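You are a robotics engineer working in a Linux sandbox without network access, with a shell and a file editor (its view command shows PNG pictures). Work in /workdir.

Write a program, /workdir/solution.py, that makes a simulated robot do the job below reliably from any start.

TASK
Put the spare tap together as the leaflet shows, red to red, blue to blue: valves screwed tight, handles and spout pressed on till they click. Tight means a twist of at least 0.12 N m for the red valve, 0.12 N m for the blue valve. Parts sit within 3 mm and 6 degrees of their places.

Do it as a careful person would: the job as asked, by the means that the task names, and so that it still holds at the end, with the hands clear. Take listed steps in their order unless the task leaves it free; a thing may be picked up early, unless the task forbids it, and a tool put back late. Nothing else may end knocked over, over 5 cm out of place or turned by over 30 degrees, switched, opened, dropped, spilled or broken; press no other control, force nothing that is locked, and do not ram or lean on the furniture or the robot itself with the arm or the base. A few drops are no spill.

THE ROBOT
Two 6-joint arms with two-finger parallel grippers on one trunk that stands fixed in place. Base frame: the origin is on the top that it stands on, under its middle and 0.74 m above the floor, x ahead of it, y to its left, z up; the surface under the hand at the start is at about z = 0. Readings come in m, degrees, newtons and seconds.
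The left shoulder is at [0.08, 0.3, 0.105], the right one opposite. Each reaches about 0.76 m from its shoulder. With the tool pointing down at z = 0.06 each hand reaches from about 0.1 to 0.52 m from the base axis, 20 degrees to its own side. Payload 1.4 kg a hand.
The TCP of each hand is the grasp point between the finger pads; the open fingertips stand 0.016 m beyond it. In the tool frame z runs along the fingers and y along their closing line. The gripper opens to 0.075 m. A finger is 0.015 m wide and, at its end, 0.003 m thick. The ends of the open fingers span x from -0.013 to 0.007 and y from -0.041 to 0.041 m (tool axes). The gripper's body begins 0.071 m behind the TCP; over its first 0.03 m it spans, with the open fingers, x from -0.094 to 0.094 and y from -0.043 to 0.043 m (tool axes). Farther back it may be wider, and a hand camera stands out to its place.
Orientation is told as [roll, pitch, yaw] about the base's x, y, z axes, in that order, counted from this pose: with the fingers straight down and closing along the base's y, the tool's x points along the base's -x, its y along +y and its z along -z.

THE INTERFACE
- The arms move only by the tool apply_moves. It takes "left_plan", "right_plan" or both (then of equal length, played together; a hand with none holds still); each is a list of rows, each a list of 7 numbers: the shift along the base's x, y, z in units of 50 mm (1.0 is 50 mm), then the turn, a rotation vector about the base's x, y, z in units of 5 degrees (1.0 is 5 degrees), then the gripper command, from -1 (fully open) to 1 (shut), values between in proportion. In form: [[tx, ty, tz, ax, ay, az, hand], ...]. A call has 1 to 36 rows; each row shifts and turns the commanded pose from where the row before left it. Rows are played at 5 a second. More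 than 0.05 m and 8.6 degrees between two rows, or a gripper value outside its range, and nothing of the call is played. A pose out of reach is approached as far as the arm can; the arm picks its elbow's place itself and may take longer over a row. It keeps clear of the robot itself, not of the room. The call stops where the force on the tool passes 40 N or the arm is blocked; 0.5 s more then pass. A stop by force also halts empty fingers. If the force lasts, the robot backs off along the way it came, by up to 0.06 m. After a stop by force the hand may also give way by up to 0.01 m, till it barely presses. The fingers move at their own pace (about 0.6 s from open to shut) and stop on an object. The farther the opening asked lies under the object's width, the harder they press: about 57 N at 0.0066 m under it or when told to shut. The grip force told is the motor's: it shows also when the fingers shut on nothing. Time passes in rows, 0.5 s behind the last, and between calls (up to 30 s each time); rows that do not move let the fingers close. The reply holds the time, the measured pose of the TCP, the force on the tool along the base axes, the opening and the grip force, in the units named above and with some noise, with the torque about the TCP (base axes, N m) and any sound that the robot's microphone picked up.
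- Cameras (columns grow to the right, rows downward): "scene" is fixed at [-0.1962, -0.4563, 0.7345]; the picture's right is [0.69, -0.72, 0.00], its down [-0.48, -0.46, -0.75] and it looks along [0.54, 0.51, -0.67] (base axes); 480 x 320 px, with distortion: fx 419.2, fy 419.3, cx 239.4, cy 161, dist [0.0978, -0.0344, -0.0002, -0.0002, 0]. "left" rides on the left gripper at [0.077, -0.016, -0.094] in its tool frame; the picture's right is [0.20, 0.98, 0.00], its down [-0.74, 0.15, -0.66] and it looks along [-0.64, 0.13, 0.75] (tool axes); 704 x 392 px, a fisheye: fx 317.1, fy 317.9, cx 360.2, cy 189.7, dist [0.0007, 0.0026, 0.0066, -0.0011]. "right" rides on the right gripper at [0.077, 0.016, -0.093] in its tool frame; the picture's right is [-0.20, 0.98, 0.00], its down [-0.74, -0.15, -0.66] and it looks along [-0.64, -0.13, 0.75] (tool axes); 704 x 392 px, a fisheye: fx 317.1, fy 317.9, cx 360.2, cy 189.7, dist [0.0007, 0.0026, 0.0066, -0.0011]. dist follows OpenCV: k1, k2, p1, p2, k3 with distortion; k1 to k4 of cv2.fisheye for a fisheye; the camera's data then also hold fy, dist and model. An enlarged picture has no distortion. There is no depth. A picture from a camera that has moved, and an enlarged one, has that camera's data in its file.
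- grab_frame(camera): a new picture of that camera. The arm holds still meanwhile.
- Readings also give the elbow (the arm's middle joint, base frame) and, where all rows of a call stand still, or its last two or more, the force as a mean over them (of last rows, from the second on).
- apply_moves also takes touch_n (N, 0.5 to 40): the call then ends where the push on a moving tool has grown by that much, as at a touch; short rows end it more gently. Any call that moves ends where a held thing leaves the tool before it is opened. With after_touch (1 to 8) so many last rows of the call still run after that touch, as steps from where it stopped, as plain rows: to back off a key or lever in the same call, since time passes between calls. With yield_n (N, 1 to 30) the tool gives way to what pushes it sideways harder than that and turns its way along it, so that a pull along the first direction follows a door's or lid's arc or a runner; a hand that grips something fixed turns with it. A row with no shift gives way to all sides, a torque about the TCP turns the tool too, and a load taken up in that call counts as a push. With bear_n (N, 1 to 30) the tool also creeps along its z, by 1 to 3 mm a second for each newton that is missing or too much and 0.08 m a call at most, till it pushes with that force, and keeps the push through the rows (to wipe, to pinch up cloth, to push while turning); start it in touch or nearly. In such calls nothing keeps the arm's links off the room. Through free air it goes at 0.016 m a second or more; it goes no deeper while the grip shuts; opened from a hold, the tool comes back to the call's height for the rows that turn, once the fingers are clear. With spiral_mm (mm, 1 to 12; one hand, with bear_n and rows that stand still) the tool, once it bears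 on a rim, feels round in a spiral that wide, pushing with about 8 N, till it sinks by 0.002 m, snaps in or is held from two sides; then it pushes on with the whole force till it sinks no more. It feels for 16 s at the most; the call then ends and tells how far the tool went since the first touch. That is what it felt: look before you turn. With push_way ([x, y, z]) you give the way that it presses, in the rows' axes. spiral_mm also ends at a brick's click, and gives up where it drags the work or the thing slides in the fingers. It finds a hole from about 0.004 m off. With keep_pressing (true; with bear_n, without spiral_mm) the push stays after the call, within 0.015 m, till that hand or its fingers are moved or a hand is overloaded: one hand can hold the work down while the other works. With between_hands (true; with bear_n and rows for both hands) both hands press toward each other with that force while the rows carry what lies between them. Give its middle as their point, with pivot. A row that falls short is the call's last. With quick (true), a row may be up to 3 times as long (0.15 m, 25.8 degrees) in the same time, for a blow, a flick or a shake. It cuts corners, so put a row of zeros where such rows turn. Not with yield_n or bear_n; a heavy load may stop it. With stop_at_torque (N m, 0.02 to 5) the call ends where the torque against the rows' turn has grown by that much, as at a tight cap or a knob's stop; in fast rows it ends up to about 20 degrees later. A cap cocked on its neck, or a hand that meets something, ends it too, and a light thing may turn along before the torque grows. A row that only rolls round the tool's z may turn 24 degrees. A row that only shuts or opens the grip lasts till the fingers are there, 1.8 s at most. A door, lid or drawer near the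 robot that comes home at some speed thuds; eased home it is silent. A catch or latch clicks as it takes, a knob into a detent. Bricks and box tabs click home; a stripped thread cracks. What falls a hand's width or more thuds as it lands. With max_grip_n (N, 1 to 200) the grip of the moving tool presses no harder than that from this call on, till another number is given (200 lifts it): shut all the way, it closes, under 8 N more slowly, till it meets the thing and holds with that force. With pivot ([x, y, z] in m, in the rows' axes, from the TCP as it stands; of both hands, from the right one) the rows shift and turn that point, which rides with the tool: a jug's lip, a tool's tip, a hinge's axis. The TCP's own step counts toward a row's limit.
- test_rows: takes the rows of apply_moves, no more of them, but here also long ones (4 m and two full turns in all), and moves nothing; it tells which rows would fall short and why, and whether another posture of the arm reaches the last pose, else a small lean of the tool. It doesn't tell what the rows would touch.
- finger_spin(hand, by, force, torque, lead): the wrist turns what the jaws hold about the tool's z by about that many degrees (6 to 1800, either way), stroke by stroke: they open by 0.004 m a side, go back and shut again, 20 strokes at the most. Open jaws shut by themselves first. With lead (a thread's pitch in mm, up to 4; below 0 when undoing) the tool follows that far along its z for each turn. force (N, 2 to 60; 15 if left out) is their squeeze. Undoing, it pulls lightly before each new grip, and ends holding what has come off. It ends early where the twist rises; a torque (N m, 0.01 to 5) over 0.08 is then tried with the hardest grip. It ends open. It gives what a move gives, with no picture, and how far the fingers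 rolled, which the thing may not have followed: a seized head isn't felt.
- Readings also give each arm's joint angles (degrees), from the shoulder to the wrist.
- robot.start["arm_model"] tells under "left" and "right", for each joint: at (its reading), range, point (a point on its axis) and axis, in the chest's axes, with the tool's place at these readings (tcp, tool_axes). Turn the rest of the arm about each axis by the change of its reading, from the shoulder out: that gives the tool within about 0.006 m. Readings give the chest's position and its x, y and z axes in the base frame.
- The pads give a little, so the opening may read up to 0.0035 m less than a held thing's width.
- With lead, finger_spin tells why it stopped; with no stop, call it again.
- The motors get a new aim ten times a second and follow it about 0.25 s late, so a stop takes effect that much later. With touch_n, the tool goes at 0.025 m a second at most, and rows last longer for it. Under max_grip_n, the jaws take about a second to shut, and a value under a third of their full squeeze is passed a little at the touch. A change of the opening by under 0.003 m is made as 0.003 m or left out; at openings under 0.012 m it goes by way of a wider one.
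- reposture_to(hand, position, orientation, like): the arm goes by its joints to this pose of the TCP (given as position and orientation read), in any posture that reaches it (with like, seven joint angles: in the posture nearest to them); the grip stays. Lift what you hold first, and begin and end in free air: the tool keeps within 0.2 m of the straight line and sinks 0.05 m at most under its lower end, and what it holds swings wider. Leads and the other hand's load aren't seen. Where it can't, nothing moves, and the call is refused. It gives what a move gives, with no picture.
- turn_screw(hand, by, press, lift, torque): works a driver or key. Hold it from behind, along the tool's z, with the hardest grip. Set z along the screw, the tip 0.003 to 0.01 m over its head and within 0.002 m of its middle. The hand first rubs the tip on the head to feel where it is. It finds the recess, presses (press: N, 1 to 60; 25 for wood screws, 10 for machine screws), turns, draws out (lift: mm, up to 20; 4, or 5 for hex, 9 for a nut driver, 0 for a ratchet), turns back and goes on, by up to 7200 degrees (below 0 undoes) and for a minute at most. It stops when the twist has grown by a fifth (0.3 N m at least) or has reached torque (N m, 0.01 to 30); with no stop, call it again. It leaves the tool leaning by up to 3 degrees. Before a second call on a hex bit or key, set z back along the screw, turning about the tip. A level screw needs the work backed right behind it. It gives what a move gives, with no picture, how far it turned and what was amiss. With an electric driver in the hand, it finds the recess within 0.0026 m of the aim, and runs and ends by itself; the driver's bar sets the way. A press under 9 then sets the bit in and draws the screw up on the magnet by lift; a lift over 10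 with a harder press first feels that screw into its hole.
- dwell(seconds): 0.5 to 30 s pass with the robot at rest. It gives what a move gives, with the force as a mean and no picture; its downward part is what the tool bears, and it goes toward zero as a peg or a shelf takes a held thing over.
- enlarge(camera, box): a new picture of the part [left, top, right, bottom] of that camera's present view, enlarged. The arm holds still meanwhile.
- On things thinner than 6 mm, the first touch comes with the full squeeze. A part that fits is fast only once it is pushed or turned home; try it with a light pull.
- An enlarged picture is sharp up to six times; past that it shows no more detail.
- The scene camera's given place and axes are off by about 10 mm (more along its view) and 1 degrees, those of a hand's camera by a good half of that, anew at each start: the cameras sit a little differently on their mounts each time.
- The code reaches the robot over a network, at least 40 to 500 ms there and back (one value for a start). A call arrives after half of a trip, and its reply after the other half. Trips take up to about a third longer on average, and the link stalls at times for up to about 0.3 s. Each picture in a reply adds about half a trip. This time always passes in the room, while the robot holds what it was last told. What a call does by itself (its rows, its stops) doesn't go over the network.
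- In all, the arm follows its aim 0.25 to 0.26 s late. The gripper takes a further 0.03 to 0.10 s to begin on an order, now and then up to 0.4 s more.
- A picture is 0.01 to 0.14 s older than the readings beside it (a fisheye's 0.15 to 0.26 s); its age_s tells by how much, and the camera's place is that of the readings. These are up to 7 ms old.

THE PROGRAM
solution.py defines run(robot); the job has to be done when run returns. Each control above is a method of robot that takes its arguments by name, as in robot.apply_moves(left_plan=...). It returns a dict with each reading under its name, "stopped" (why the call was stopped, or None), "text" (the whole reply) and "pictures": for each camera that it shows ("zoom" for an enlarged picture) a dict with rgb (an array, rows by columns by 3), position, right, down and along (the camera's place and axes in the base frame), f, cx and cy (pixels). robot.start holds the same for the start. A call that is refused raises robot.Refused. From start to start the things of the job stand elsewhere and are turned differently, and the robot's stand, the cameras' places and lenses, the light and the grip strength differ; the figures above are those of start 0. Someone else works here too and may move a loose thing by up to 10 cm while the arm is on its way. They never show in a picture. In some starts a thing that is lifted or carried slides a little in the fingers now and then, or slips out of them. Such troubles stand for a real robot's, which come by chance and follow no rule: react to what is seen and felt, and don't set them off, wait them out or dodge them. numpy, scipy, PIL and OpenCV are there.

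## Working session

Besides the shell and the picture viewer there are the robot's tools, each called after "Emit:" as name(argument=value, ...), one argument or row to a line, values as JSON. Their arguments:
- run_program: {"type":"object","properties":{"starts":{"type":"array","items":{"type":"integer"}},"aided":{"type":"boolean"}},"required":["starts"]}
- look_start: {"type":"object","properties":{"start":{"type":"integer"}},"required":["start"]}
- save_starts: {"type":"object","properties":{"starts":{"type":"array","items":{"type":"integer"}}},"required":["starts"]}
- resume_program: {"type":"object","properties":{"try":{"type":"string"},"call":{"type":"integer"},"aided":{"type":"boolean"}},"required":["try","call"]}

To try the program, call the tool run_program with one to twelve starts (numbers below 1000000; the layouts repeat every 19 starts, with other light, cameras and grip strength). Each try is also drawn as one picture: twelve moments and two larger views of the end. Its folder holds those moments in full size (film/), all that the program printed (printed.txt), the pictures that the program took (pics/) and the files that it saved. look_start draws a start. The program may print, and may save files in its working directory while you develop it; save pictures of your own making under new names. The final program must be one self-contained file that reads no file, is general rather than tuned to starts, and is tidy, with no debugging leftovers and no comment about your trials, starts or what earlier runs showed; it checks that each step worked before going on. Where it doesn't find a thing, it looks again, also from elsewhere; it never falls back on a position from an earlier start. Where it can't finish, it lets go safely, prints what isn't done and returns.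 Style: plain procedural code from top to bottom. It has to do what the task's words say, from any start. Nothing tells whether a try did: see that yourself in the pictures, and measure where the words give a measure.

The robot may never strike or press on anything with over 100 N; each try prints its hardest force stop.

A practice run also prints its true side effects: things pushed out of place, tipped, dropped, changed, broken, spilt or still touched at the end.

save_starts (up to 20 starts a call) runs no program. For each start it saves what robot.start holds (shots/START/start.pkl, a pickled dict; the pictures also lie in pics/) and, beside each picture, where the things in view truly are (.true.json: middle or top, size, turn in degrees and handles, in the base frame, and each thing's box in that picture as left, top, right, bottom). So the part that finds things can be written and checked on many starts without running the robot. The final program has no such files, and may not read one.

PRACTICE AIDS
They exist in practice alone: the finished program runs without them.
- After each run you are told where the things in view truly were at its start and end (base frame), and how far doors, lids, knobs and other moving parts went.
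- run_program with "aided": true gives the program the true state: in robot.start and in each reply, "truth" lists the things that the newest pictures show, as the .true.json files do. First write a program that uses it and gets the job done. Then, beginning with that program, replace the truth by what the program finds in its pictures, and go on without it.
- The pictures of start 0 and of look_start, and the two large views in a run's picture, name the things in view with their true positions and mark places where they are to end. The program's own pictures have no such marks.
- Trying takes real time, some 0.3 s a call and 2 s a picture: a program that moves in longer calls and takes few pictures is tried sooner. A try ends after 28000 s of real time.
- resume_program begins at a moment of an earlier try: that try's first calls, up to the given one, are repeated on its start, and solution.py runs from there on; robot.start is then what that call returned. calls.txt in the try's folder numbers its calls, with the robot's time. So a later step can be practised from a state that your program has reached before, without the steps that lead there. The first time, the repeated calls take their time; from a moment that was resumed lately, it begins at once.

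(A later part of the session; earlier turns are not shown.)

```bash
cd /workdir && cat src/a_geom.py src/b_models.py src/b_parts.py
```

```text
from itertools import product

import cv2
import numpy as np
from scipy.optimize import least_squares
from scipy.spatial.transform import Rotation

MM = 1e-3
DEG = np.pi / 180
UP = np.array([0.0, 0.0, 1.0])
HANDS = ("left", "right")
SIDE = {"left": 1.0, "right": -1.0}
inv = np.linalg.inv
norm = np.linalg.norm


class Trouble(Exception):
    """A step did not work out."""


# ---------------------------------------------------------------- frames

def unit(v):
    v = np.asarray(v, float)
    return v / (norm(v, axis=-1, keepdims=True) + 1e-12)


def rot(v):
    return Rotation.from_rotvec(np.asarray(v, float)).as_matrix()


def rvec(R):
    return Rotation.from_matrix(R).as_rotvec()


def about(axis, angle):
    """Rotations about x, y or z (0, 1, 2) for any array of angles."""
    angle = np.asarray(angle, float)
    i, j = (axis + 1) % 3, (axis + 2) % 3
    R = np.zeros(angle.shape + (3, 3))
    R[..., axis, axis] = 1
    R[..., i, i] = R[..., j, j] = np.cos(angle)
    R[..., j, i] = np.sin(angle)
    R[..., i, j] = -np.sin(angle)
    return R


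def frame(p=(0, 0, 0), R=np.eye(3)):
    p, R = np.asarray(p, float), np.asarray(R, float)
    T = np.zeros(np.broadcast_shapes(p.shape[:-1], R.shape[:-2]) + (4, 4))
    T[..., :3, :3], T[..., :3, 3], T[..., 3, 3] = R, p, 1
    return T


def flat(x, y, yaw=0.0, z=0.0):
    return frame(np.stack(np.broadcast_arrays(x, y, z), -1), about(2, yaw))


def apply(T, X):
    X = np.asarray(X, float)
    if T.ndim == 2:
        return X @ T[:3, :3].T + T[:3, 3]
    return X @ np.swapaxes(T[..., :3, :3], -1, -2) + T[..., None, :3, 3]


def twist(x):
    return frame(x[:3], rot(x[3:]))


def untwist(T):
    return np.concatenate([T[..., :3, 3], rvec(T[..., :3, :3])], -1)


def shifted(T, d):
    return frame(T[..., :3, 3] + d, T[..., :3, :3])


def raised(T, height):
    return shifted(T, UP * height)


def yaw_of(T):
    return np.arctan2(T[..., 1, 0], T[..., 0, 0])


def wrap(angle, period=2 * np.pi):
    return (angle + period / 2) % period - period / 2


def swing(a, b):
    """The smallest rotation that takes direction a to direction b."""
    axis = np.cross(unit(a), unit(b))
    return rot(unit(axis) * np.arctan2(norm(axis), unit(a) @ unit(b)))


def angle_between(a, b):
    return np.arccos(np.clip((unit(a) * unit(b)).sum(-1), -1, 1))


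# ---------------------------------------------------------------- cameras

def camera_of(picture):
    u, _, vt = np.linalg.svd(np.array([picture["right"], picture["down"], picture["along"]], float).T)
    return {"T": frame(picture["position"], u @ vt), "rgb": np.asarray(picture["rgb"]),
            "f": np.array([picture["f"], picture.get("fy", picture["f"])]),
            "c": np.array([picture["cx"], picture["cy"]]),
            "fisheye": picture.get("model") == "fisheye",
            "dist": np.array(picture.get("dist", [0] * 4), float)}


def stretch(cam, t):
    k, s = cam["dist"], t * t
    if cam["fisheye"]:
        return 1 + s * (k[0] + s * (k[1] + s * (k[2] + s * k[3])))
    s = np.minimum(s, 1.5)
    return 1 + s * (k[0] + s * k[1])


def project(cam, X):
    Y = (X - cam["T"][:3, 3]) @ cam["T"][:3, :3]
    r = np.hypot(Y[..., 0], Y[..., 1]) + 1e-12
    t = np.arctan2(r, Y[..., 2]) if cam["fisheye"] else r / np.maximum(Y[..., 2], 1e-4)
    return Y[..., :2] * (t * stretch(cam, t) / r)[..., None] * cam["f"] + cam["c"]


def rays(cam, uv):
    m = (np.asarray(uv, float) - cam["c"]) / cam["f"]
    d = t = norm(m, axis=-1) + 1e-12
    for _ in range(6):
        t = d / stretch(cam, t)
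    t = t if cam["fisheye"] else np.arctan(t)
    return np.concatenate([m * (np.sin(t) / d)[..., None], np.cos(t)[..., None]], -1) @ cam["T"][:3, :3].T


def on_level(cam, uv, z):
    eye, r = cam["T"][:3, 3], rays(cam, uv)
    return eye + r * ((z - eye[2]) / np.minimum(r[..., 2], -1e-3))[..., None]


# ---------------------------------------------------------------- shapes (drawn in mm)

def lathe(at, profile, rings=None, R=np.eye(3)):
    """A turned solid from (radius, height) pairs; rings are the circles that show as edges."""
    return {"kind": "lathe", "T": frame(np.array(at) * MM, R), "profile": np.array(profile, float) * MM,
            "rings": np.array(profile if rings is None else rings, float).reshape(-1, 2) * MM}


def box(at, half, R=np.eye(3)):
    return {"kind": "box", "T": frame(np.array(at) * MM, R), "half": np.array(half, float) * MM}


def hexagon(apothem, bottom, top):
    return {"kind": "hexagon", "T": frame([0, 0, (bottom + top) / 2 * MM]), "apothem": apothem * MM, "half": (top - bottom) / 2 * MM}


def wire(points):
    return {"kind": "wire", "T": np.eye(4), "points": np.array(points, float) * MM}


def bow(at, radius, tube):
    """The upper half of a ring that stands in the x-z plane."""
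    return {"kind": "bow", "T": frame(np.array(at) * MM), "radius": radius * MM, "tube": tube * MM}


def placed(model, T):
    return [{**solid, "T": T @ solid["T"]} for solid in model]


def inside(model, X, skin=0.3 * MM):
    hit = np.zeros(X.shape[:-1], bool)
    for solid in model:
        Y = (X - solid["T"][:3, 3]) @ solid["T"][:3, :3]
        x, y, z = np.moveaxis(Y, -1, 0)
        if solid["kind"] == "box":
            hit |= (np.abs(Y) < solid["half"] - skin).all(-1)
        elif solid["kind"] == "lathe":
            r, h = solid["profile"].T
            hit |= (z > h[0] + skin) & (z < h[-1] - skin) & (np.hypot(x, y) < np.interp(z, h, r) - skin)
        elif solid["kind"] == "hexagon":
            hit |= (np.abs(z) < solid["half"] - skin) & (np.maximum(np.abs(y), 0.866 * np.abs(x) + np.abs(y) / 2) < solid["apothem"] - skin)
        elif solid["kind"] == "bow":
            hit |= (z > 0) & (np.hypot(np.hypot(x, z) - solid["radius"], y) < solid["tube"] - skin)
    return hit


def outline(model, eye, step):
    """Points and directions of all creases and silhouettes as seen from eye, hidden ones too."""
    points, ways = [], []

    def add(T, X, D):
        points.append(apply(T, X))
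        ways.append(np.broadcast_to(D, X.shape) @ T[:3, :3].T)

    def line(T, a, b):
        n = max(1, round(norm(b - a) / step))
        add(T, a + (b - a) * (np.arange(n)[:, None] + 0.5) / n, unit(b - a))

    for solid in model:
        T = solid["T"]
        e = (eye - T[:3, 3]) @ T[:3, :3]
        if solid["kind"] == "box":
            for k in range(3):
                for corner in ((1, 1, 1), (1, 1, -1), (1, -1, 1), (1, -1, -1)):
                    a = np.roll(corner, k) * solid["half"]
                    line(T, a, a * np.roll((-1, 1, 1), k))
        elif solid["kind"] == "hexagon":
            corners = about(2, np.arange(7) * 60 * DEG) @ [solid["apothem"] / 0.866, 0, solid["half"]]
            for a, b in zip(corners[:-1], corners[1:]):
                line(T, a, b)
                line(T, a, a * [1, 1, -1])
        elif solid["kind"] == "wire":
            for a, b in zip(solid["points"][:-1], solid["points"][1:]):
                line(T, a, b)
        elif solid["kind"] == "bow":
            a = np.linspace(0, np.pi, max(8, int(np.pi * solid["radius"] / step)))
            middle = np.c_[np.cos(a), 0 * a, np.sin(a)] * solid["radius"]
            along = np.c_[-np.sin(a), 0 * a, np.cos(a)]
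            across = np.cross(along, e - middle)
            toward = np.cross(unit(across), along)
            lean = np.minimum(solid["tube"] / norm(across, axis=1, keepdims=True), 1)
            for s in (-1, 1):
                add(T, middle + solid["tube"] * (s * unit(across) * np.sqrt(1 - lean ** 2) + toward * lean), along)
        else:
            for r, z in solid["rings"]:
                a = np.linspace(0, 2 * np.pi, max(8, int(2 * np.pi * r / step)), endpoint=False)
                add(T, np.c_[r * np.cos(a), r * np.sin(a), 0 * a + z], np.c_[-np.sin(a), np.cos(a), 0 * a])
            for (r0, z0), (r1, z1) in zip(solid["profile"][:-1], solid["profile"][1:]):
                c = (r0 + (r1 - r0) / max(z1 - z0, 1e-6) * (e[2] - z0)) / (np.hypot(e[0], e[1]) + 1e-9)
                if z1 - z0 > 2 * MM and abs(c) < 1:
                    for a in np.arctan2(e[1], e[0]) + np.array([-1, 1]) * np.arccos(c):
                        line(T, about(2, a) @ [r0, 0, z0], about(2, a) @ [r1, 0, z1])
    return np.vstack(points), np.vstack(ways)


SIGHT_STEPS = np.r_[0.8, 1.5, np.arange(2.5, 20, 1.5), np.arange(20, 60, 3), np.arange(60, 170, 7)] * MM


def in_sight(model, X, eye, steps=SIGHT_STEPS):
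    return ~inside(model, X[:, None] + unit(eye - X)[:, None] * steps[:, None]).any(1)


def finger_edges(hand, gap):
    """The edges of the two fingers that stand out in the hand's own camera."""
    edges = []
    for s in (-1, 1):
        points = [(7.8, 20.8, -48.7), (7.4, 6.25, -12.8), (6, 2.1, 16), (6, 0, 16)]
        if gap > 0.01 and gap / 2 + s * SIDE[hand] * 0.016 > 0.012:
            points += [(-5.8, 0, 17), (-24.8, 0.3, -5), (-46.6, 1.8, -30)]
        edges.append(wire([(x, s * (y + gap / MM / 2), z) for x, y, z in points]))
    return edges


TAP_BOARD = np.array([45, 135, 22.5]) * MM
TAP = ([box((0, 0, 11.75), (45, 135, 10.75)),
        lathe((0, 0, 0), [(16, 31), (16, 81)], [(16, 81), (7.55, 81)]),
        lathe((0, 0, 46.1), [(9.8, -78), (9.8, 78)], [], about(0, 90 * DEG))]
       + [lathe((x, y, 22.5), [(4.4, 0), (4.4, 1.8)], [(4.4, 1.8)]) for x in (-32, 32) for y in (-122.2, 122.2)]
       + [lathe((0, y, 0), [(27, 22.5), (27, 25.7), (23.9, 30.3), (20, 30.31), (20, 75)],
                [(27, 25.7), (23.9, 30.3), (20, 75), (10.1, 75), (20.2, 60.7), (20.2, 69.5)]) for y in (-78, 78)])
VALVE = [lathe((0, 0, 0), [(7.7, 0), (9.25, 1.5), (9.25, 5.1)], [(7.7, 0), (9.25, 1.5)]),
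         lathe((0, 0, 0), [(9.5, 5.1), (9.5, 16.1)], [(9.5, 5.1)]),
         lathe((0, 0, 0), [(13.45, 16.1), (13.45, 19.2)]),
         hexagon(11, 19.2, 34.6),
         lathe((0, 0, 0), [(9, 34.6), (9, 37.3)], [(9, 35.4), (9, 37.1)]),
         lathe((0, 0, 0), [(3.8, 37.3), (3.8, 61.2), (3, 62)], [(3.8, 61.2)])]
SHROUD = [lathe((0, 0, 0), [(19.85, 0), (19.55, 11.5), (18.55, 19), (16.5, 25.3), (5.55, 27.4)], [(19.85, 0), (16.5, 25.3), (5.55, 27.4)])]
HANDLE = ([lathe((0, 0, 0), [(12, 0), (12, 23.7), (10.95, 24.8)], [(12, 0), (12, 15.35), (12, 23.7), (10.95, 24.8)]),
           lathe((0, 0, 0), [(9.5, 24.8), (9.5, 25.9), (8.5, 26.8)], [(9.5, 24.8), (8.5, 26.8)])]
          + [lathe((0, 0, 17.4), [(4.7, 10), (4.4, 18), (5.9, 22), (5.9, 25.3), (3, 28.5)], [], about(2, turn * DEG) @ about(1, 90 * DEG))
             for turn in (0, 90, 180, 270)])
SPOUT = [lathe((0, 0, 0), [(7, -23), (7, 0)], [(7, -23)]),
         lathe((0, 0, 0), [(14.1, 0), (14.1, 6), (11.5, 8.5)], [(14.1, 0), (14.1, 6)]),
         lathe((0, 0, 0), [(8.85, 8.5), (8.85, 82.8)], []),
         bow((50, 0, 82.8), 50, 8.85),
         lathe((100, 0, 0), [(10.35, 67), (10.35, 83.8)])]
HOLDER = [box((0, 0, 13.5), (100, 40, 13.5))] + [lathe((x, 0, 26.9), [(9, 0), (9, 0.1)], [(9, 0.1)]) for x in (5, 70)]
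FILTER_BLOCK = [box((0, 0, 12.5), (75, 35, 12.5))]
LEAFLET = [wire([(0, -209, 4), (0, 209, 4), (150, 209, 263), (150, -209, 263), (0, -209, 4)])]
```

```bash
cd /workdir && cat src/c_vision.py src/d_arm.py
```

```text
# ---------------------------------------------------------------- fitting shapes to pictures

def prepare(cam, cast=None):
    """Adds log brightness and colour, the colours counted from the table's grey unless their cast is given."""
    L = np.log(cv2.GaussianBlur(cam["rgb"].astype(np.float32), (0, 0), 0.7) + 12)
    red, yellow = L[..., 0] - L[..., 1], L[..., 1] - L[..., 2]
    v, u = np.mgrid[:L.shape[0], :L.shape[1]]
    cam["blind"] = np.hypot(u - cam["c"][0], v - cam["c"][1]) > (1.09 * cam["f"][0] if cam["fisheye"] else 1e4)
    cam["hidden"] = cam["blind"]
    if cast is None:
        X = on_level(cam, np.dstack([u, v])[::6, ::6], 0)
        table = (np.abs(X[..., 0] - 0.22) < 0.26) & (np.abs(X[..., 1]) < 0.65) & (v[::6, ::6] < 0.6 * len(v))
        grey = (np.abs(red) < 0.3) & (np.abs(yellow) < 0.25) & ~cam["blind"]
        pick = grey[::6, ::6] & (table | (table.sum() < 300))
        cast = [np.median(channel[::6, ::6][pick]) if pick.any() else 0 for channel in (red, yellow)]
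    cam.update(cast=cast, red=red - cast[0], yellow=yellow - cast[1], light=L.mean(2))
    cam["features"] = np.dstack([cam["light"], 1.4 * cam["red"], 1.6 * cam["yellow"]])
    return cam


def sample(image, uv):
    uv = np.asarray(uv, np.float32)
    pts = uv.reshape(-1, 2)
    pts = np.pad(pts, ((0, -len(pts) % 512 + 512), (0, 0))).reshape(-1, 512, 2)
    out = cv2.remap(np.asarray(image, np.float32), pts, None, cv2.INTER_LINEAR, borderMode=cv2.BORDER_REPLICATE)
    return out.reshape(-1, *image.shape[2:])[:uv.size // 2].reshape(uv.shape[:-1] + image.shape[2:])


def shows(cam, uv):
    h, w = cam["hidden"].shape
    u, v = np.clip(uv[..., 0], 0, w - 1).round().astype(int), np.clip(uv[..., 1], 0, h - 1).round().astype(int)
    return (u > 2) & (u < w - 3) & (v > 2) & (v < h - 3) & ~cam["hidden"][v, u]


def hull_mask(cam, X, grow=0):
    """The pixels that the convex hull of some points covers."""
    mask = np.zeros(cam["hidden"].shape, np.uint8)
    X = X[unit(X - cam["T"][:3, 3]) @ cam["T"][:3, 2] > 0.1]
    if len(X) > 2:
        hull = cv2.convexHull(np.clip(project(cam, X), -9000, 9000).round().astype(np.int32))
        cv2.fillConvexPoly(mask, hull, 1)
        if grow:
            cv2.polylines(mask, [hull], True, 1, 2 * int(grow) + 1)
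    return mask > 0


def model_mask(cam, model, T, grow=2):
    mask = np.zeros(cam["hidden"].shape, bool)
    eye = apply(inv(T), cam["T"][:3, 3])
    for solid in model:
        X = apply(T, outline([solid], eye, 0.004)[0]) if solid["kind"] != "lathe" or len(solid["rings"]) else None
        if solid["kind"] == "lathe":
            X = apply(T, outline([{**solid, "rings": solid["profile"]}], eye, 0.003)[0])
        if solid["kind"] == "bow":
            X = X.reshape(2, -1, 3)
            for k in range(0, X.shape[1] - 1, 4):
                mask |= hull_mask(cam, X[:, k:k + 6].reshape(-1, 3), grow)
        else:
            mask |= hull_mask(cam, X, grow)
    return mask


def hand_mask(cam, tool, gap):
    tip = [(6.5, 0, 16.5), (6.5, 2.5, 16.5), (-6, 0, 17.3), (-6, 2.5, 17), (7.6, 6.5, -13), (7.6, 0, -13), (-32, 0.5, -13)]
    root = [(7.6, 6.5, -13), (7.6, 0, -13), (-32, 0.5, -13), (8, 21.5, -49), (7, 25.5, -56), (7, 25.5, -69),
            (7, 1, -69), (-75, 2, -60), (-75, 25, -69)]
    mask = np.zeros(cam["hidden"].shape, bool)
    for s in (-1, 1):
        for points in (tip, root):
            mask |= hull_mask(cam, apply(tool, (np.array(points) * MM + [0, gap / 2, 0]) * [1, s, 1]), 3)
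    for y in np.arange(-66, 66, 12):
        corners = [(x, y + d, z) for x in (8, -30) for d in (0, 12) for z in (-59, -85)]
        mask |= hull_mask(cam, apply(tool, np.array(corners) * MM), 3)
    return mask


def edges_in(cam, model, T, pixels=4):
    eye = apply(inv(T), cam["T"][:3, 3])
    X, D = outline(model, eye, pixels * norm(eye) / cam["f"][0])
    ok = shows(cam, project(cam, apply(T, X)))
    ok[ok] = in_sight(model, X[ok], eye)
    ok[ok] = in_sight(cam.get("screen", ()), apply(T, X[ok]), cam["T"][:3, 3], SIGHT_STEPS[2:])
    return X[ok], D[ok]


def with_normals(cam, T, X, D):
    uv = project(cam, apply(T, X))
    t = unit(project(cam, apply(T, X + D * 1e-4)) - uv)
    return uv, np.stack([-t[..., 1], t[..., 0]], -1)


def nearest_edges(cam, uv, n, sigma):
    """For each point, the offset along its normal to the likeliest edge, and a weight from 0 to 1."""
    reach = np.ceil(2.5 * sigma) + 2
    s = np.arange(-reach, reach + 0.01, 0.5)
    line = uv[:, None] + n[:, None] * s[:, None]
    profile = sum(sample(cam["features"], line + k * n[:, None, ::-1] * [1, -1]) for k in (-1.2, 0, 1.2)) / 3
    G = norm(profile[:, 2:] - profile[:, :-2], axis=-1) * shows(cam, line[:, 1:-1])
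    a, b, c = G[:, :-2], G[:, 1:-1], G[:, 2:]
    w = (b >= a) * (b > c) * (a > 0) * (c > 0) * b ** 2 / (b ** 2 + 0.06 ** 2) * np.exp(-0.5 * (s[2:-2] / sigma) ** 2)
    best = np.arange(len(w)), w.argmax(1)
    fine = 0.25 * (a - c) / np.minimum(a - 2 * b + c, -1e-9)
    return s[2:-2][best[1]] + np.clip(fine[best], -0.5, 0.5), w[best]


def fit(cams, model, T, spread, sigmas=(5, 3.5, 2.5, 1.5, 1.1), prior=None):
    """Moves a shape till its edges lie on those in the pictures.

    spread is how far it may shift along and turn about its own axes from the prior pose.
    Gives the pose, the share of its edges that were found, and the information matrix of the pose."""
    prior, stiff = T if prior is None else prior, 1 / np.array(spread, float) ** 2
    for sigma in sigmas:
        seen = [(cam, *edges_in(cam, model, T)) for cam in cams]
        for _ in range(3):
            H, g, weights = np.zeros((6, 6)), np.zeros(6), [np.zeros(3)]
            for cam, X, D in seen:
                if len(X) < 3:
                    continue
                uv, n = with_normals(cam, T, X, D)
                d, w = nearest_edges(cam, uv, n, sigma)
                J = ((project(cam, apply(T @ NUDGES, X)) - uv) * n).sum(-1) / 1e-5
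                H += J * w @ J.T / sigma ** 2
                g += J * w @ d / sigma ** 2
                weights.append(w)
            T = T @ twist(np.linalg.solve(H + np.diag(stiff), g - stiff * untwist(inv(prior) @ T)))
    return T, np.concatenate(weights).mean(), H


NUDGES = np.array([twist(x) for x in np.eye(6) * 1e-5])


def edge_field(cam, blur):
    """Edge directions as doubled angles, their lengths near 1 on a clear edge."""
    if ("field", blur) not in cam:
        F = cv2.GaussianBlur(cam["features"], (0, 0), blur)
        gx, gy = cv2.Sobel(F, -1, 1, 0) / 8, cv2.Sobel(F, -1, 0, 1) / 8
        xx, xy, yy = (gx * gx).sum(2), (gx * gy).sum(2), (gy * gy).sum(2)
        cam["field", blur] = np.dstack([xx - yy, 2 * xy]) / (xx + yy + (0.05 / (0.5 + blur)) ** 2)[..., None]
    return cam["field", blur]


def edge_scores(cam, uv, n, blur):
    field = sample(edge_field(cam, blur), uv)
    return (field[..., 0] * (n[..., 0] ** 2 - n[..., 1] ** 2) + field[..., 1] * 2 * n[..., 0] * n[..., 1]) * shows(cam, uv)


def slide(cam, model, T, reach):
    """How well a shape's edges agree at best, and its pose then, turned about the camera by up to reach pixels."""
    X, D = edges_in(cam, model, T, 4)
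    if len(X) < 8:
        return 0.0, T
    uv, n = with_normals(cam, T, X, D)
    steps = np.arange(-reach, reach + 1, 2.0)
    shifts = np.stack(np.meshgrid(steps, steps), -1).reshape(-1, 2)
    score = edge_scores(cam, uv + shifts[:, None], n, 1.5).mean(1) - 0.05 * (shifts ** 2).sum(1) / reach ** 2
    R = swing(*rays(cam, uv.mean(0) + np.array([[0, 0], shifts[score.argmax()]])))
    return score.max() * len(X) / (len(X) + 6), frame(cam["T"][:3, 3] - R @ cam["T"][:3, 3], R) @ T


# ---------------------------------------------------------------- finding things

GRID = np.array([-0.06, -0.86]), np.array([0.70, 0.90])


def from_above(cam, image, z, cell):
    """An image spread over the level z, zero where the camera doesn't see it, and the cells' places."""
    x, y = np.meshgrid(*(np.arange(a, b, cell) for a, b in zip(*GRID)), indexing="ij")
    X = np.dstack([x, y, 0 * x + z])
    uv = project(cam, X)
    return sample(image, uv) * (shows(cam, uv) & (unit(X - cam["T"][:3, 3])[..., 2] < -0.4)), X


def is_wood(cam):
    return (cam["yellow"] > 0.2) & (cam["yellow"] < 0.65) & (cam["red"] > 0.1) & (cam["red"] < 0.6)


def boards(cam, half, z, count):
    """The likeliest poses of a wooden board of that size whose top is at z."""
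    cell = 0.005
    wood, X = from_above(cam, is_wood(cam) * 2.0 - 1, z, cell)
    offsets = np.stack(np.meshgrid(*[np.arange(-33, 34) * cell] * 2, indexing="ij"), -1)
    yaws, scores = np.arange(-90, 90, 5) * DEG, []
    for yaw in yaws:
        out = (np.abs(offsets @ about(2, yaw)[:2, :2]) - half).max(-1)
        kernel = ((out < 0) - 0.6 * ((out > 0.004) & (out < 0.02))) / (out < 0).sum()
        scores.append(cv2.filter2D(wood + 0.4 * np.abs(wood), -1, kernel, borderType=cv2.BORDER_CONSTANT))
    scores, found = np.array(scores), []
    for _ in range(count):
        k, i, j = np.unravel_index(scores.argmax(), scores.shape)
        if scores[k, i, j] > 0.3:
            found.append(flat(*X[i, j, :2], yaws[k]))
        scores[:, norm(X - X[i, j], axis=-1) < 0.05] = 0
    return found


ANY_POSE = [0.03] * 3 + [6 * DEG] * 3


def fit_anyhow(cam, model, T, reach=24):
    T, _, _ = fit([cam], model, slide(cam, model, T, reach)[1], [0.02] * 3 + [4 * DEG] * 3, (7, 5, 3.5))
    return fit([cam], model, T, ANY_POSE, (3.5, 2.5, 1.5, 1.1))


# ---------------------------------------------------------------- the arms

DOWN = np.diag([-1.0, 1.0, -1.0])
UPPER_ARM, FOREARM, FOREARM_BEND, WRIST_LINK = 0.264, 0.2523, 13.75 * DEG, 0.074
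WRIST_TO_TCP = np.array([0.0436, 0.0, 0.1665])
# Joints: heading, shoulder, elbow, wrist pitch, wrist sway, roll.
LOWEST = np.array([-140, -60, 22, -86, -84, -116]) * DEG
HIGHEST = np.array([140, 110, 160, 87, 84, 116]) * DEG
OPEN = 0.075


def arm_base(hand):
    return np.array([0.06, 0.3 * SIDE[hand], 0.0])


def chain(hand, q):
    """Shoulder, elbow, wrist pitch joint and tool frame for any array of postures."""
    heading, a, b, c, sway, roll = np.moveaxis(q, -1, 0)
    out = np.stack([np.cos(heading), np.sin(heading), 0 * heading], -1)

    def link(length, lean):
        return length * (out * np.sin(lean)[..., None] + UP * np.cos(lean)[..., None])

    shoulder = arm_base(hand) + 0.02 * out + 0.105 * UP
    elbow = shoulder + link(UPPER_ARM, a)
    wrist = elbow + link(FOREARM, a + b - FOREARM_BEND)
    R = about(2, heading) @ about(1, a + b + c - np.pi) @ about(0, sway) @ DOWN @ about(2, roll)
    return shoulder, elbow, wrist, frame(wrist + link(WRIST_LINK, a + b + c) + R @ WRIST_TO_TCP, R)


def forward(hand, q):
    return chain(hand, q)[3]


def inverse(hand, T):
    """Postures for any array of tool frames; the elbow comes out straight where they are too far."""
    R = T[..., :3, :3]
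    W = T[..., :3, 3] - R @ WRIST_TO_TCP - arm_base(hand)
    heading = np.arctan2(W[..., 1], W[..., 0])
    A = about(2, -heading) @ R
    x, z = A[..., 0], A[..., 2]
    lean = wrap(np.arctan2(z[..., 0], z[..., 2]) - 2.0) + 2.0
    u = np.hypot(W[..., 0], W[..., 1]) - 0.02 - WRIST_LINK * np.sin(lean)
    v = W[..., 2] - 0.105 - WRIST_LINK * np.cos(lean)
    bend = np.arccos(np.clip((u * u + v * v - UPPER_ARM ** 2 - FOREARM ** 2) / (2 * UPPER_ARM * FOREARM), -1, 1))
    a = np.arctan2(u, v) - np.arctan2(FOREARM * np.sin(bend), UPPER_ARM + FOREARM * np.cos(bend))
    x0 = -about(1, lean - np.pi)[..., 0]
    roll = np.arctan2((np.cross(x0, x) * z).sum(-1), (x0 * x).sum(-1))
    b = bend + FOREARM_BEND
    return np.stack([heading, a, b, lean - a - b, np.arcsin(np.clip(z[..., 1], -1, 1)), roll], -1)


def joint_room(q):
    return np.minimum(q - LOWEST, HIGHEST - q).min(-1)


# ---------------------------------------------------------------- keeping clear

# Balls (x, y, z, radius in mm) that fill a finger, y from its pad, and the rest of the hand.
FINGER_BALLS = np.array([
    (4.5, 1.2, 15, 1.5), (-4.5, 1.2, 15.5, 1.5), (4.5, 2, 8, 2.2), (-3, 2, 8, 2.2), (-11, 2, 8, 2.2),
    (4, 2.5, 0, 3), (-7, 2.5, 0, 3), (-18, 2.5, 0, 3), (3, 3.5, -12, 4), (-12, 3.5, -12, 4), (-27, 3.5, -12, 4),
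    (0, 6, -26, 7), (-18, 6, -26, 7), (-36, 6, -26, 7), (-3, 9, -41, 10), (-26, 9, -41, 10), (-48, 9, -41, 10),
    (-5, 12, -59, 13), (-31, 12, -59, 13), (-57, 12, -59, 13), (-83, 12, -61, 13)]) * MM
BODY_BALLS = np.array(
    [(x, y, -77, 15) for x in (-7, -44, -81) for y in (-30, 0, 30)]
    + [(-82, 0, -97, 18), (-44, 0, -100, 31), (-44, 0, -132, 33), (-44, 0, -168, 40)]) * MM
CAMERA_BALLS = np.array([(5, 3, -116, 9), (25, 6, -112, 9), (45, 10, -108, 9), (64, 13, -104, 9), (85, 17, -100, 21)]) * MM


def hand_balls(hand, gap, load=None):
    """Balls round a hand and its load, the roomier the farther they are from the grasp point."""
    finger = FINGER_BALLS + [0, gap / 2, 0, 0]
    balls = np.vstack([finger, finger * [1, -1, 1, 1], BODY_BALLS, CAMERA_BALLS * [1, -SIDE[hand], 1, 1]])
    balls[:, 3] += 0.03 * np.maximum(-balls[:, 2], 0)
    return balls if load is None else np.vstack([balls, load])


def link_balls(shoulder, elbow, wrist):
    t = np.linspace(0, 1, 6)[:, None]
    upper = shoulder[..., None, :] * (1 - t) + elbow[..., None, :] * t
    fore = elbow[..., None, :] * (1 - t[1:]) + wrist[..., None, :] * t[1:]
    return np.concatenate([upper, fore], -2), np.array([50, 40, 36, 36, 40, 48, 52, 48, 42, 40, 42]) * MM


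def block(T, half, round_by=0.0, padding=0.0):
    """An obstacle: a box, rounded about its z and padded all over; with no half width it is a cylinder."""
    return inv(T), np.array(half, float), round_by, padding, T[:3, 3], norm(half) + round_by + padding


def drum(T, radius, bottom, top):
    return block(T @ frame([0, 0, (bottom + top) / 2 * MM]), (0, 0, (top - bottom) / 2 * MM), radius * MM)


def rod(a, b, radius):
    return block(frame((a + b) / 2, swing(UP, b - a + 1e-6)), (0, 0, norm(b - a) / 2), 0.0, radius)


def room_to(blocks, X, radii):
    """The smallest distance from balls to the obstacles, for each leading index of X; 0.1 stands for far."""
    room = np.full(X.shape[:-2], 0.1)
    low, high = X.reshape(-1, 3).min(0), X.reshape(-1, 3).max(0)
    for to_local, half, round_by, padding, centre, size in blocks:
        if norm(centre - np.clip(centre, low, high)) > size + 0.08:
            continue
        d = np.abs(X @ to_local[:3, :3].T + to_local[:3, 3]) - half
        x, y, z = d[..., 0], d[..., 1], d[..., 2]
        r = np.sqrt(np.maximum(x, 0) ** 2 + np.maximum(y, 0) ** 2) + np.minimum(np.maximum(x, y), 0) - round_by
        d = np.sqrt(np.maximum(r, 0) ** 2 + np.maximum(z, 0) ** 2) + np.minimum(np.maximum(r, z), 0)
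        room = np.minimum(room, (d - radii).min(-1) - padding)
    return room


def clearance(arm, q, balls, blocks, at_table=False):
    """How far a hand and its arm are from the obstacles and the table; at_table lets the fingers come down to it."""
    hand = arm["hand"]
    shoulder, elbow, wrist, T = chain(hand, q + deflection(hand, arm["errors"], q, 0))
    X = apply(T @ twist(arm["errors"][11:]), balls[:, :3])
    links, radii = link_balls(shoulder, elbow, wrist)
    room = np.minimum(room_to(blocks, X, balls[:, 3]), room_to(blocks, links[..., 2:, :], radii[2:]))
    far = balls[:, 2] < -0.035
    heights = X[..., 2] - balls[:, 3]
    room = np.minimum(room, heights[..., far].min(-1) if at_table else 0.55 * heights.min(-1))
    big = balls[:, 3] > 0.012
    own = np.concatenate([links[..., :7, :], shoulder[..., None, :] * [1, 1, 0.4]], -2)
    gaps = norm(X[..., big, None, :] - own[..., None, :, :], axis=-1) - balls[big, 3, None] - np.r_[radii[:7], 0.055]
    return np.minimum(room, np.where(gaps.min((-1, -2)) > 0.005, 1.0, -0.01))


def between(q0, q1, step=3 * DEG):
    return np.linspace(q0, q1, int(np.abs(q1 - q0).max() / step) + 2)


def find_path(arm, q0, q1, balls, blocks, margin=0.025):
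    """Postures to pass through from q0 to q1: straight if that is clear, else by two growing trees."""
    hand, ends = arm["hand"], np.array([q0, q1])
    places = forward(hand, ends)[:, :3, 3]
    at_ends = clearance(arm, ends, balls, blocks)
    at_ends = np.minimum(0.75 * at_ends, at_ends - 0.002)

    def clear(a, b):
        q = between(a, b)
        away = norm(forward(hand, q)[:, None, :3, 3] - places, axis=-1)
        return (clearance(arm, q, balls, blocks) > np.minimum((at_ends + 0.12 * away).min(1), margin)).all()

    if clear(q0, q1):
        return [q0, q1]
    rng = np.random.default_rng(0)
    trees = [[[q0]], [[q1]]]
    for trial in range(700):
        spread = min(0.15 + trial / 400, 0.8) * np.array([0.6, 1, 1, 1.2, 1, 1])
        aim = q0 + (q1 - q0) * rng.random() + rng.normal(size=6) * spread - np.array([0, 0.7, 0.5, 0, 0, 0]) * spread
        aim = np.clip(aim, LOWEST, HIGHEST)
        reached = []
        for tree in trees:
            branch = min(tree, key=lambda b: norm(b[-1] - aim))
            for part in (1, 0.3):
                q = branch[-1] + (aim - branch[-1]) * part
                if clear(branch[-1], q):
                    tree.append(branch + [q])
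                    if part == 1:
                        reached.append(tree[-1])
                    break
        if len(reached) == 2:
            path, short = reached[0] + reached[1][-2::-1], [q0]
            while len(path) > 1:
                k = next(k for k in range(len(path) - 1, 0, -1) if k == 1 or clear(path[0], path[k]))
                path = path[k:]
                short.append(path[0])
            return short
    raise Trouble(f"no clear way for the {hand} arm")


def rows_through(frames, grip, step=0.045, turn=8.2 * DEG):
    """Rows for apply_moves that lead through a close sequence of tool frames."""
    cost = [max(norm(b[:3, 3] - a[:3, 3]) / step, norm(rvec(b[:3, :3] @ a[:3, :3].T)) / turn) + 1e-6
            for a, b in zip(frames[:-1], frames[1:])]
    total = np.r_[0, np.cumsum(cost)]
    rows, last = [], frames[0]
    for s in np.linspace(0, total[-1], int(np.ceil(total[-1])) + 1)[1:]:
        k = min(np.searchsorted(total, s), len(cost)) - 1
        a, b, t = frames[k], frames[k + 1], (s - total[k]) / cost[k]
        T = frame(a[:3, 3] + t * (b[:3, 3] - a[:3, 3]), rot(t * rvec(b[:3, :3] @ a[:3, :3].T)) @ a[:3, :3])
        rows.append([*((T[:3, 3] - last[:3, 3]) / 0.05), *(rvec(T[:3, :3] @ last[:3, :3].T) / (5 * DEG)), grip])
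        last = T
    return [[float(v) for v in row] for row in rows]
```

```bash
cd /workdir && cat src/e_calib.py src/f_find.py
```

```text
# ---------------------------------------------------------------- where the hands truly are

# An arm's errors: joint zeros (6), sag per N m (4), play in the joints (1), seat of the hand (6).
USUAL_ERRORS = np.r_[[0] * 6, 0.11, 0.22, 0.3, 0.0, 0.1, [0] * 6] * DEG
ERROR_SPREAD = np.r_[np.array([1, 1, 1.5, 2, 1.5, 1.5, 0.04, 0.12, 0.3, 0.5, 0.12]) * DEG, [1.2 * MM] * 3, [0.4 * DEG] * 3]
SIGHTING_NOISE = np.diag(np.r_[[0.8 * MM] * 3, [0.15 * DEG] * 3] ** 2)


def weight_torques(hand, q):
    """Roughly what the arm's own weight puts on its shoulder, elbow, wrist pitch and wrist sway."""
    shoulder, elbow, wrist, T = chain(hand, q)
    sway = T[..., :3, 3] - T[..., :3, :3] @ WRIST_TO_TCP
    grip = T[..., :3, 3] + T[..., :3, :3] @ [-0.03, 0, -0.11]
    masses = [((shoulder + elbow) / 2, 1.2), ((elbow + wrist) / 2, 1.0), ((wrist + sway) / 2, 0.45), (grip, 1.0)]
    plane = about(2, q[..., 0]) @ about(1, q[..., 1:4].sum(-1) - np.pi)
    joints = [(shoulder, plane[..., 1]), (elbow, plane[..., 1]), (wrist, plane[..., 1]), (sway, plane[..., 0])]
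    return np.stack([sum((np.cross(at - point, -9.8 * mass * UP) * axis).sum(-1) for at, mass in masses[k:])
                     for k, (point, axis) in enumerate(joints)], -1)


def deflection(hand, errors, q, slack):
    sag = np.zeros(q.shape)
    sag[..., 1:5] = errors[6:10] * weight_torques(hand, q)
    return errors[:6] + sag - errors[10] * slack


def true_tool(hand, errors, q, slack):
    return forward(hand, q + deflection(hand, errors, q, slack)) @ twist(errors[11:])


def motor_posture(arm, T):
    """What the motors have to read for the hand to be truly at T, play left aside."""
    q = inverse(arm["hand"], T @ inv(twist(arm["errors"][11:])))
    guess = q - deflection(arm["hand"], arm["errors"], q, 0)
    return q - deflection(arm["hand"], arm["errors"], guess, 0)


def camera_mount(hand, cams):
    """The camera's true seat on the hand, from the open fingers in pictures whose poses are in the tool frame."""
    model = finger_edges(hand, OPEN)
    X, D = edges_in(cams[0], model, np.eye(4), 7)
    n = with_normals(cams[0], np.eye(4), X, D)[1]
    steps = np.arange(-24, 24.1, 1.2) * MM
    shifts = np.stack(np.meshgrid(steps, steps, steps), -1).reshape(-1, 3)
    shifts = shifts[norm(shifts, axis=1) < 0.03]
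    uv = project(cams[0], X + shifts[:, None])
    score = np.mean([edge_scores(cam, uv, n, 1.5).mean(1) for cam in cams], 0) - 100 * (shifts ** 2).sum(1)
    T = frame(shifts[score.argmax()])
    T = fit(cams, model, T, [0.01] * 3 + [0.4 * DEG] * 3, (3, 2, 1.5, 1.1), prior=np.eye(4))[0]
    return inv(T) @ cams[0]["T"]


def note_sighting(job, cam, T, H):
    arm = job["arms"][cam["hand"]]
    weight = np.linalg.cholesky(inv(inv(0.3 * H + np.eye(6)) + SIGHTING_NOISE)).T
    arm["sightings"].append((cam["q"], cam["slack"], inv(T) @ cam["tool"], weight))


def calibrate(job):
    """Finds the tap's place and both arms' errors that explain all sightings of the tap."""
    arms, n = list(job["arms"].values()), len(USUAL_ERRORS)
    seen = [[np.array(column) for column in zip(*arm["sightings"])] for arm in arms]

    def misfits(x):
        out = [x[3:]]
        for arm, sightings, scaled in zip(arms, seen, x[3:].reshape(2, n)):
            if sightings:
                q, slack, tool_from_tap, weight = sightings
                tool = true_tool(arm["hand"], USUAL_ERRORS + scaled * ERROR_SPREAD, q, slack)
                misfit = weight @ untwist(tool_from_tap @ inv(tool) @ flat(*x[:3]))[..., None]
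                out.append((misfit / (1 + (misfit ** 2).sum(1, keepdims=True) / 20) ** 0.4).ravel())
        return np.concatenate(out)

    x = np.r_[job["tap"][:2, 3], yaw_of(job["tap"]), np.ravel([(a["errors"] - USUAL_ERRORS) / ERROR_SPREAD for a in arms])]
    x = least_squares(misfits, x, x_scale=np.r_[0.01, 0.01, 0.02, np.ones(2 * n)], max_nfev=25, ftol=1e-4).x
    change, job["tap"] = flat(*x[:3]) @ inv(job["tap"]), flat(*x[:3])
    for poses in (job["parts"], job["things"]):
        poses.update({name: change @ T for name, T in poses.items()})
    for arm, scaled in zip(arms, x[3:].reshape(2, n)):
        arm["errors"] = USUAL_ERRORS + scaled * ERROR_SPREAD


def aim_camera(job, cam):
    """Sets a picture's pose by the best present knowledge of its arm."""
    arm = job["arms"][cam["hand"]]
    cam["tool"] = true_tool(cam["hand"], arm["errors"], cam["q"], cam["slack"])
    cam["T"] = cam["tool"] @ arm["mount"]
    cam["hidden"] = cam["blind"] | hand_mask(cam, cam["tool"], cam["gap"])
    return cam


def stands_level(T, within=0.04):
    return abs(T[2, 3]) < within and angle_between(T[:3, 2], UP) < within * 4


def in_view(cam, model, T):
    """The share of a shape's edges that lie in the picture."""
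    X = outline(model, apply(inv(T), cam["T"][:3, 3]), 0.004)[0]
    return shows(cam, project(cam, apply(T, X))).mean()


def red_to_the_left(cam, T):
    """The tap's pose, turned so that the post with the red band is on its y axis."""
    band = 0.0202 * about(2, np.arange(0, 360, 10) * DEG)[..., 0] + [0, 0, 0.065]
    redness = [sample(tint(cam, "red") - tint(cam, "blue"), project(cam, apply(T, band + [0, y, 0]))).sum() for y in (0.078, -0.078)]
    return T if redness[0] >= redness[1] else T @ flat(0, 0, np.pi)


def find_tap(job, cams):
    """Finds the tap in the pictures and calibrates the arms by it."""
    tried = []
    for cam in cams:
        for T in boards(cam, TAP_BOARD[:2], TAP_BOARD[2], 3):
            if in_view(cam, TAP, T) > 0.6:
                T, quality, _ = fit_anyhow(cam, TAP, T)
                if stands_level(T):
                    tried.append((quality, red_to_the_left(cam, T)))
    if not tried or max(quality for quality, _ in tried) < 0.5:
        raise Trouble("the tap isn't in sight")
    quality, T = max(tried, key=lambda found: found[0])
    job["tap"] = flat(*T[:2, 3], yaw_of(T))
    for reach, share in ((50, 0.9), (24, 0.8)):
        for arm in job["arms"].values():
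            arm["sightings"] = []
        for cam in cams:
            if in_view(cam, TAP, job["tap"]) > 0.4:
                T, found, H = fit_anyhow(cam, TAP, job["tap"], reach)
                if found > share * min(quality, 0.65):
                    note_sighting(job, cam, T, H)
        calibrate(job)
        for cam in cams:
            aim_camera(job, cam)


# ---------------------------------------------------------------- finding the loose things

def tint(cam, colour):
    """How much each pixel looks like brass, red or blue, from 0 to 1."""
    if colour not in cam:
        red, yellow = cam["red"], cam["yellow"]
        value = {"brass": (yellow - 0.5) / 0.25, "red": (red - 0.3 - 0.5 * np.maximum(yellow, 0)) / 0.25,
                 "blue": (-yellow - 0.4 * red - 0.12) / 0.25}[colour]
        cam[colour] = np.clip(value, 0, 1) * ~cam["blind"]
    return cam[colour]


def blobs(cam, mask, z, smallest, largest):
    """Middles at height z of the patches in a mask whose area (square mm) is within the limits."""
    _, _, stats, middles = cv2.connectedComponentsWithStats((mask & ~cam["hidden"]).astype(np.uint8))
    X = on_level(cam, middles[1:], z)
    area = stats[1:, cv2.CC_STAT_AREA] * (norm(X - cam["T"][:3, 3], axis=1) / cam["f"][0] / MM) ** 2
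    return [p for p in X[(area > smallest) & (area < largest)] if on_free_table(cam, p)]


def on_free_table(cam, p):
    u, v = np.clip(project(cam, p).round().astype(int), 0, np.array(cam["hidden"].shape[::-1]) - 1)
    return (GRID[0] < p[:2]).all() and (p[:2] < GRID[1]).all() and unit(p - cam["T"][:3, 3])[2] < -0.35 \
        and not cam["taken"][v, u]


def mark_taken(job, cam):
    """Notes the pixels in which no loose part is to be expected: the leaflet and the robot's feet."""
    cam["taken"] = np.zeros(cam["hidden"].shape, bool)
    if "leaflet" in job["things"]:
        cam["taken"] |= model_mask(cam, LEAFLET, job["things"]["leaflet"], 0)
    cam["taken"] |= model_mask(cam, [lathe((0, 0, 0), [(55, 0), (55, 70)]), lathe((0, 0, 0), [(25, 0), (25, 400)])], np.eye(4))
    for hand in HANDS:
        cam["taken"] |= model_mask(cam, [box((0, 0, 0), (42, 105, 3)), box((0, 0, 60), (42, 45, 60))], frame(arm_base(hand)))


def on_its_side(x, y, yaw, lean=6 * DEG):
    """A valve that lies with its middle at x, y and its stem toward yaw."""
    return flat(x, y, yaw, 0.012) @ frame(R=about(1, 90 * DEG + lean)) @ frame([0, 0, -0.031])


def on_table(T, z=0.0):
    return flat(*T[:2, 3], yaw_of(T), z)


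def valves_in(cam):
    body = [(0, y, z) for y in (-6, 0, 6) for z in (9, 16, 23, 30)] + [(0, 0, z) for z in range(41, 61, 3)]
    beside = [(0, y, z) for y in (-9, 9) for z in (46, 52, 58)] + [(0, y, z) for y in (-17, 17) for z in (8, 28)]
    points = np.array(body + beside + [(0, 0, -6), (0, 0, 68)]) * MM
    weights = np.r_[np.ones(len(body)), -np.ones(len(beside) + 2)] / len(body)
    marks = np.array([(x, y, z) for x in (-6, 0) for y in (-6, 0, 6) for z in (1, 3, 36)]) * MM
    shifts, yaws = np.arange(-14, 15, 2) * MM, np.arange(0, 360, 10) * DEG
    brass = cv2.morphologyEx((tint(cam, "brass") > 0.5).astype(np.uint8), cv2.MORPH_CLOSE, np.ones((3, 3))) > 0
    found = []
    for p in blobs(cam, brass, 0.012, 150, 1500):
        T = on_its_side(*np.meshgrid(p[0] + shifts, p[1] + shifts, yaws)).reshape(-1, 4, 4)
        score = sample(tint(cam, "brass"), project(cam, apply(T, points))) @ weights
        at_marks = project(cam, apply(T, marks))
        marked = {colour: sample(tint(cam, colour), at_marks).mean(1) for colour in COLOURS}
        k = (score + 0.5 * np.maximum(*marked.values())).argmax()
        colour = max(COLOURS, key=lambda c: marked[c][k])
        if score[k] > 0.45:
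            found.append({"T": T[k], "colour": colour, "score": score[k] * min(1.0, 0.2 + 4 * marked[colour][k])})
    return found


def handles_in(cam):
    found = []
    for colour in COLOURS:
        for p in blobs(cam, tint(cam, colour) > 0.5, 0.026, 90, 330):
            around = project(cam, p + 0.016 * about(2, np.arange(0, 360, 15) * DEG)[..., 0])
            if sample(tint(cam, "brass") + tint(cam, colour), around).mean() < 0.06:
                score, T = max((slide(cam, HANDLE, flat(*p[:2], yaw), 2) for yaw in np.arange(0, 90, 9) * DEG),
                               key=lambda pair: pair[0])
                found.append({"T": on_table(T), "colour": colour, "score": 0.4 + score})
    return found


def shrouds_in(cam):
    """Looks for the dark hole in a shroud's top, with bare grey table round about."""
    circle = about(2, np.arange(0, 360, 22.5) * DEG)[..., 0]
    width = int(0.016 * cam["f"][0] / max(cam["T"][2, 3] - 0.027, 0.05)) | 1
    light = cv2.GaussianBlur(cam["light"], (0, 0), width / 14)
    hollow = cv2.morphologyEx(light, cv2.MORPH_BLACKHAT, cv2.getStructuringElement(cv2.MORPH_ELLIPSE, (width, width)))
    v, u = np.nonzero((hollow > 0.25) & (light == cv2.erode(light, np.ones((5, 5)))) & ~cam["hidden"])
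    steps = np.arange(-3, 4) * MM
    nearby = np.stack(np.meshgrid(steps, steps, 0), -1).reshape(-1, 1, 3)
    found = []
    for p in on_level(cam, np.c_[u, v], 0.027):
        if not on_free_table(cam, p):
            continue
        hole, top = (sample(cam["light"], project(cam, p + nearby + r * circle)) for r in (0.003, 0.008))
        contrast = np.percentile(top, 30, axis=1) - hole.mean(1)
        p = p + nearby[contrast.argmax(), 0]
        around = project(cam, np.vstack([p + r * circle for r in (0.011, 0.03, 0.04)]))
        light, red, yellow = (sample(cam[name], around) for name in ("light", "red", "yellow"))
        grey = (np.abs(red) < 0.12) & (np.abs(yellow) < 0.15)
        even = np.abs(light[16:] - np.median(light[16:])) < 0.25
        if contrast.max() > 0.2 and grey[:16].mean() > 0.7 and (grey[16:] & even).mean() > 0.5:
            score, T = slide(cam, SHROUD, flat(*p[:2]), 2)
            found.append({"T": flat(*p[:2]), "colour": None, "score": min(contrast.max(), 0.6) + score})
    return [one for one in found if one is max((other for other in found if apart(one["T"], other["T"]) < 0.02),
                                               key=lambda other: other["score"])]


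def apart(A, B):
    return norm(A[:3, 3] - B[:3, 3])


FINDERS = {"valve": valves_in, "handle": handles_in, "shroud": shrouds_in}
MIDDLES = {"valve": frame([0, 0, 0.031]), "handle": frame([0, 0, 0.014]), "shroud": frame([0, 0, 0.014]),
           "spout": frame([0.04, 0, 0.07])}
COLOURS = ("red", "blue")


def agreed(job, cams, kind):
    """The things of one kind on which the pictures agree, the surest first."""
    seen = [{**one, "at": one["T"] @ MIDDLES[kind]} for cam in cams for one in FINDERS[kind](cam)]
    seen = [one for one in seen if room_to(fixtures(job), one["at"][None, :3, 3], 0.0) > 0]
    found = []
    while seen:
        best = max(seen, key=lambda one: one["score"])
        same = [one for one in seen if apart(one["at"], best["at"]) < 0.025]
        seen = [one for one in seen if apart(one["at"], best["at"]) >= 0.025]
        views = sum(shows(cam, project(cam, best["at"][:3, 3] + 0.02 * np.r_[np.eye(3), -np.eye(3)])).all()
                    and on_free_table(cam, best["at"][:3, 3]) for cam in cams)
        votes = sum(one["score"] for one in same if one["colour"] == best["colour"])
        middle = np.average([one["at"][:3, 3] for one in same], 0, [one["score"] ** 2 for one in same])
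        found.append({**best, "T": shifted(best["T"], middle - best["at"][:3, 3]),
                      "score": votes / (max(views, len(same)) + 1) ** 0.7})
    return sorted(found, key=lambda one: -one["score"])


def find_board(job, cams, model):
    """The pose of a wooden block other than the tap's board, or None."""
    half, tried = model[0]["half"], []
    for cam in cams:
        for T in boards(cam, half[:2], 2 * half[2], 3):
            if room_to(fixtures(job), raised(T, 0.01)[None, :3, 3], 0.0) > 0.02 and on_free_table(cam, T[:3, 3]):
                for turn in (0, np.pi)[:len(model)]:
                    fitted, quality, _ = fit([cam], model, T @ flat(0, 0, turn), ON_TABLE, (7, 5, 3, 1.5))
                    tried.append((quality * in_view(cam, model, fitted) ** 0.5, on_table(fitted)))
    scores = [sum(q ** 4 for q, B in tried if apart(A, B) < 0.015) * quality for quality, A in tried]
    return tried[np.argmax(scores)][1] if tried and tried[np.argmax(scores)][0] > 0.5 else None


ON_TABLE = [0.02, 0.02, 0.003, 0.7 * DEG, 0.7 * DEG, 8 * DEG]


def find_leaflet(cams):
    """The pose of the leaflet's easel: paper that is lighter and warmer than what lies round it."""
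    rim = [(0, y, 0, 1) for y in np.linspace(-0.19, 0.19, 10)]
    rim += [(s, side * 0.209, -side, 0) for side in (-1, 1) for s in np.linspace(0.02, 0.2, 6)]
    slope = np.array([0.5, 0, 0.866])
    edge, inward = (np.array([s * slope + [0, y, 0] for s, y in pairs])
                    for pairs in ([r[:2] for r in rim], [(r[3], r[2]) for r in rim]))
    T = flat(*np.meshgrid(np.arange(0.36, 0.58, 0.008), np.arange(-0.45, 0.5, 0.008), np.arange(-9, 10, 3) * DEG)).reshape(-1, 4, 4)
    score = 0
    for cam in cams:
        paper = cv2.dilate(cam["light"] + 2 * np.minimum(cam["yellow"], 0.12), np.ones((3, 3)))
        a, b = (project(cam, apply(T, edge + s * inward)) for s in (0.008, -0.012))
        score += (np.clip(sample(paper, a) - sample(paper, b), -0.3, 0.3) * (shows(cam, a) & shows(cam, b))).sum(1)
    return on_table(fit(cams, LEAFLET, T[score.argmax()], ON_TABLE, (7, 5, 3))[0])


def find_spout(cams, holder):
    """The spout that stands in the hole at one end of its holder."""
    poses = [holder @ flat(x, 0, yaw, 0.027) for x in (-0.07, 0.07) for yaw in np.arange(0, 360, 10) * DEG]
    cams = [cam for cam in cams if in_view(cam, HOLDER, holder) > 0.4]
    scores = [sum(slide(cam, SPOUT, T, 6)[0] ** 2 for cam in cams) for T in poses]
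    T, quality, _ = fit(cams, SPOUT, poses[np.argmax(scores)], [0.005, 0.005, 0.002, 2 * DEG, 2 * DEG, 8 * DEG], (5, 3.5, 2.5))
    return T, quality


def fixtures(job):
    """Obstacles for the tap, the holder and the other job's kit."""
    things, blocks = job["things"], [block(job["tap"], TAP_BOARD)]
    if "holder" in things:
        blocks.append(block(things["holder"], (0.1, 0.04, 0.027)))
    if "kit" in things:
        blocks += [block(things["kit"] @ flat(*at), half) for at, half in KIT]
    return blocks


KIT = [((0, 0), (0.075, 0.035, 0.027)), ((-0.04, 0), (0.012, 0.012, 0.063)), ((-0.13, 0), (0.016, 0.016, 0.023)),
       ((0.027, -0.032, 60 * DEG), (0.046, 0.013, 0.17)), ((0.05, 0.375), (0.21, 0.3, 0.105)), ((0.25, 0.26), (0.12, 0.3, 0.27))]
```

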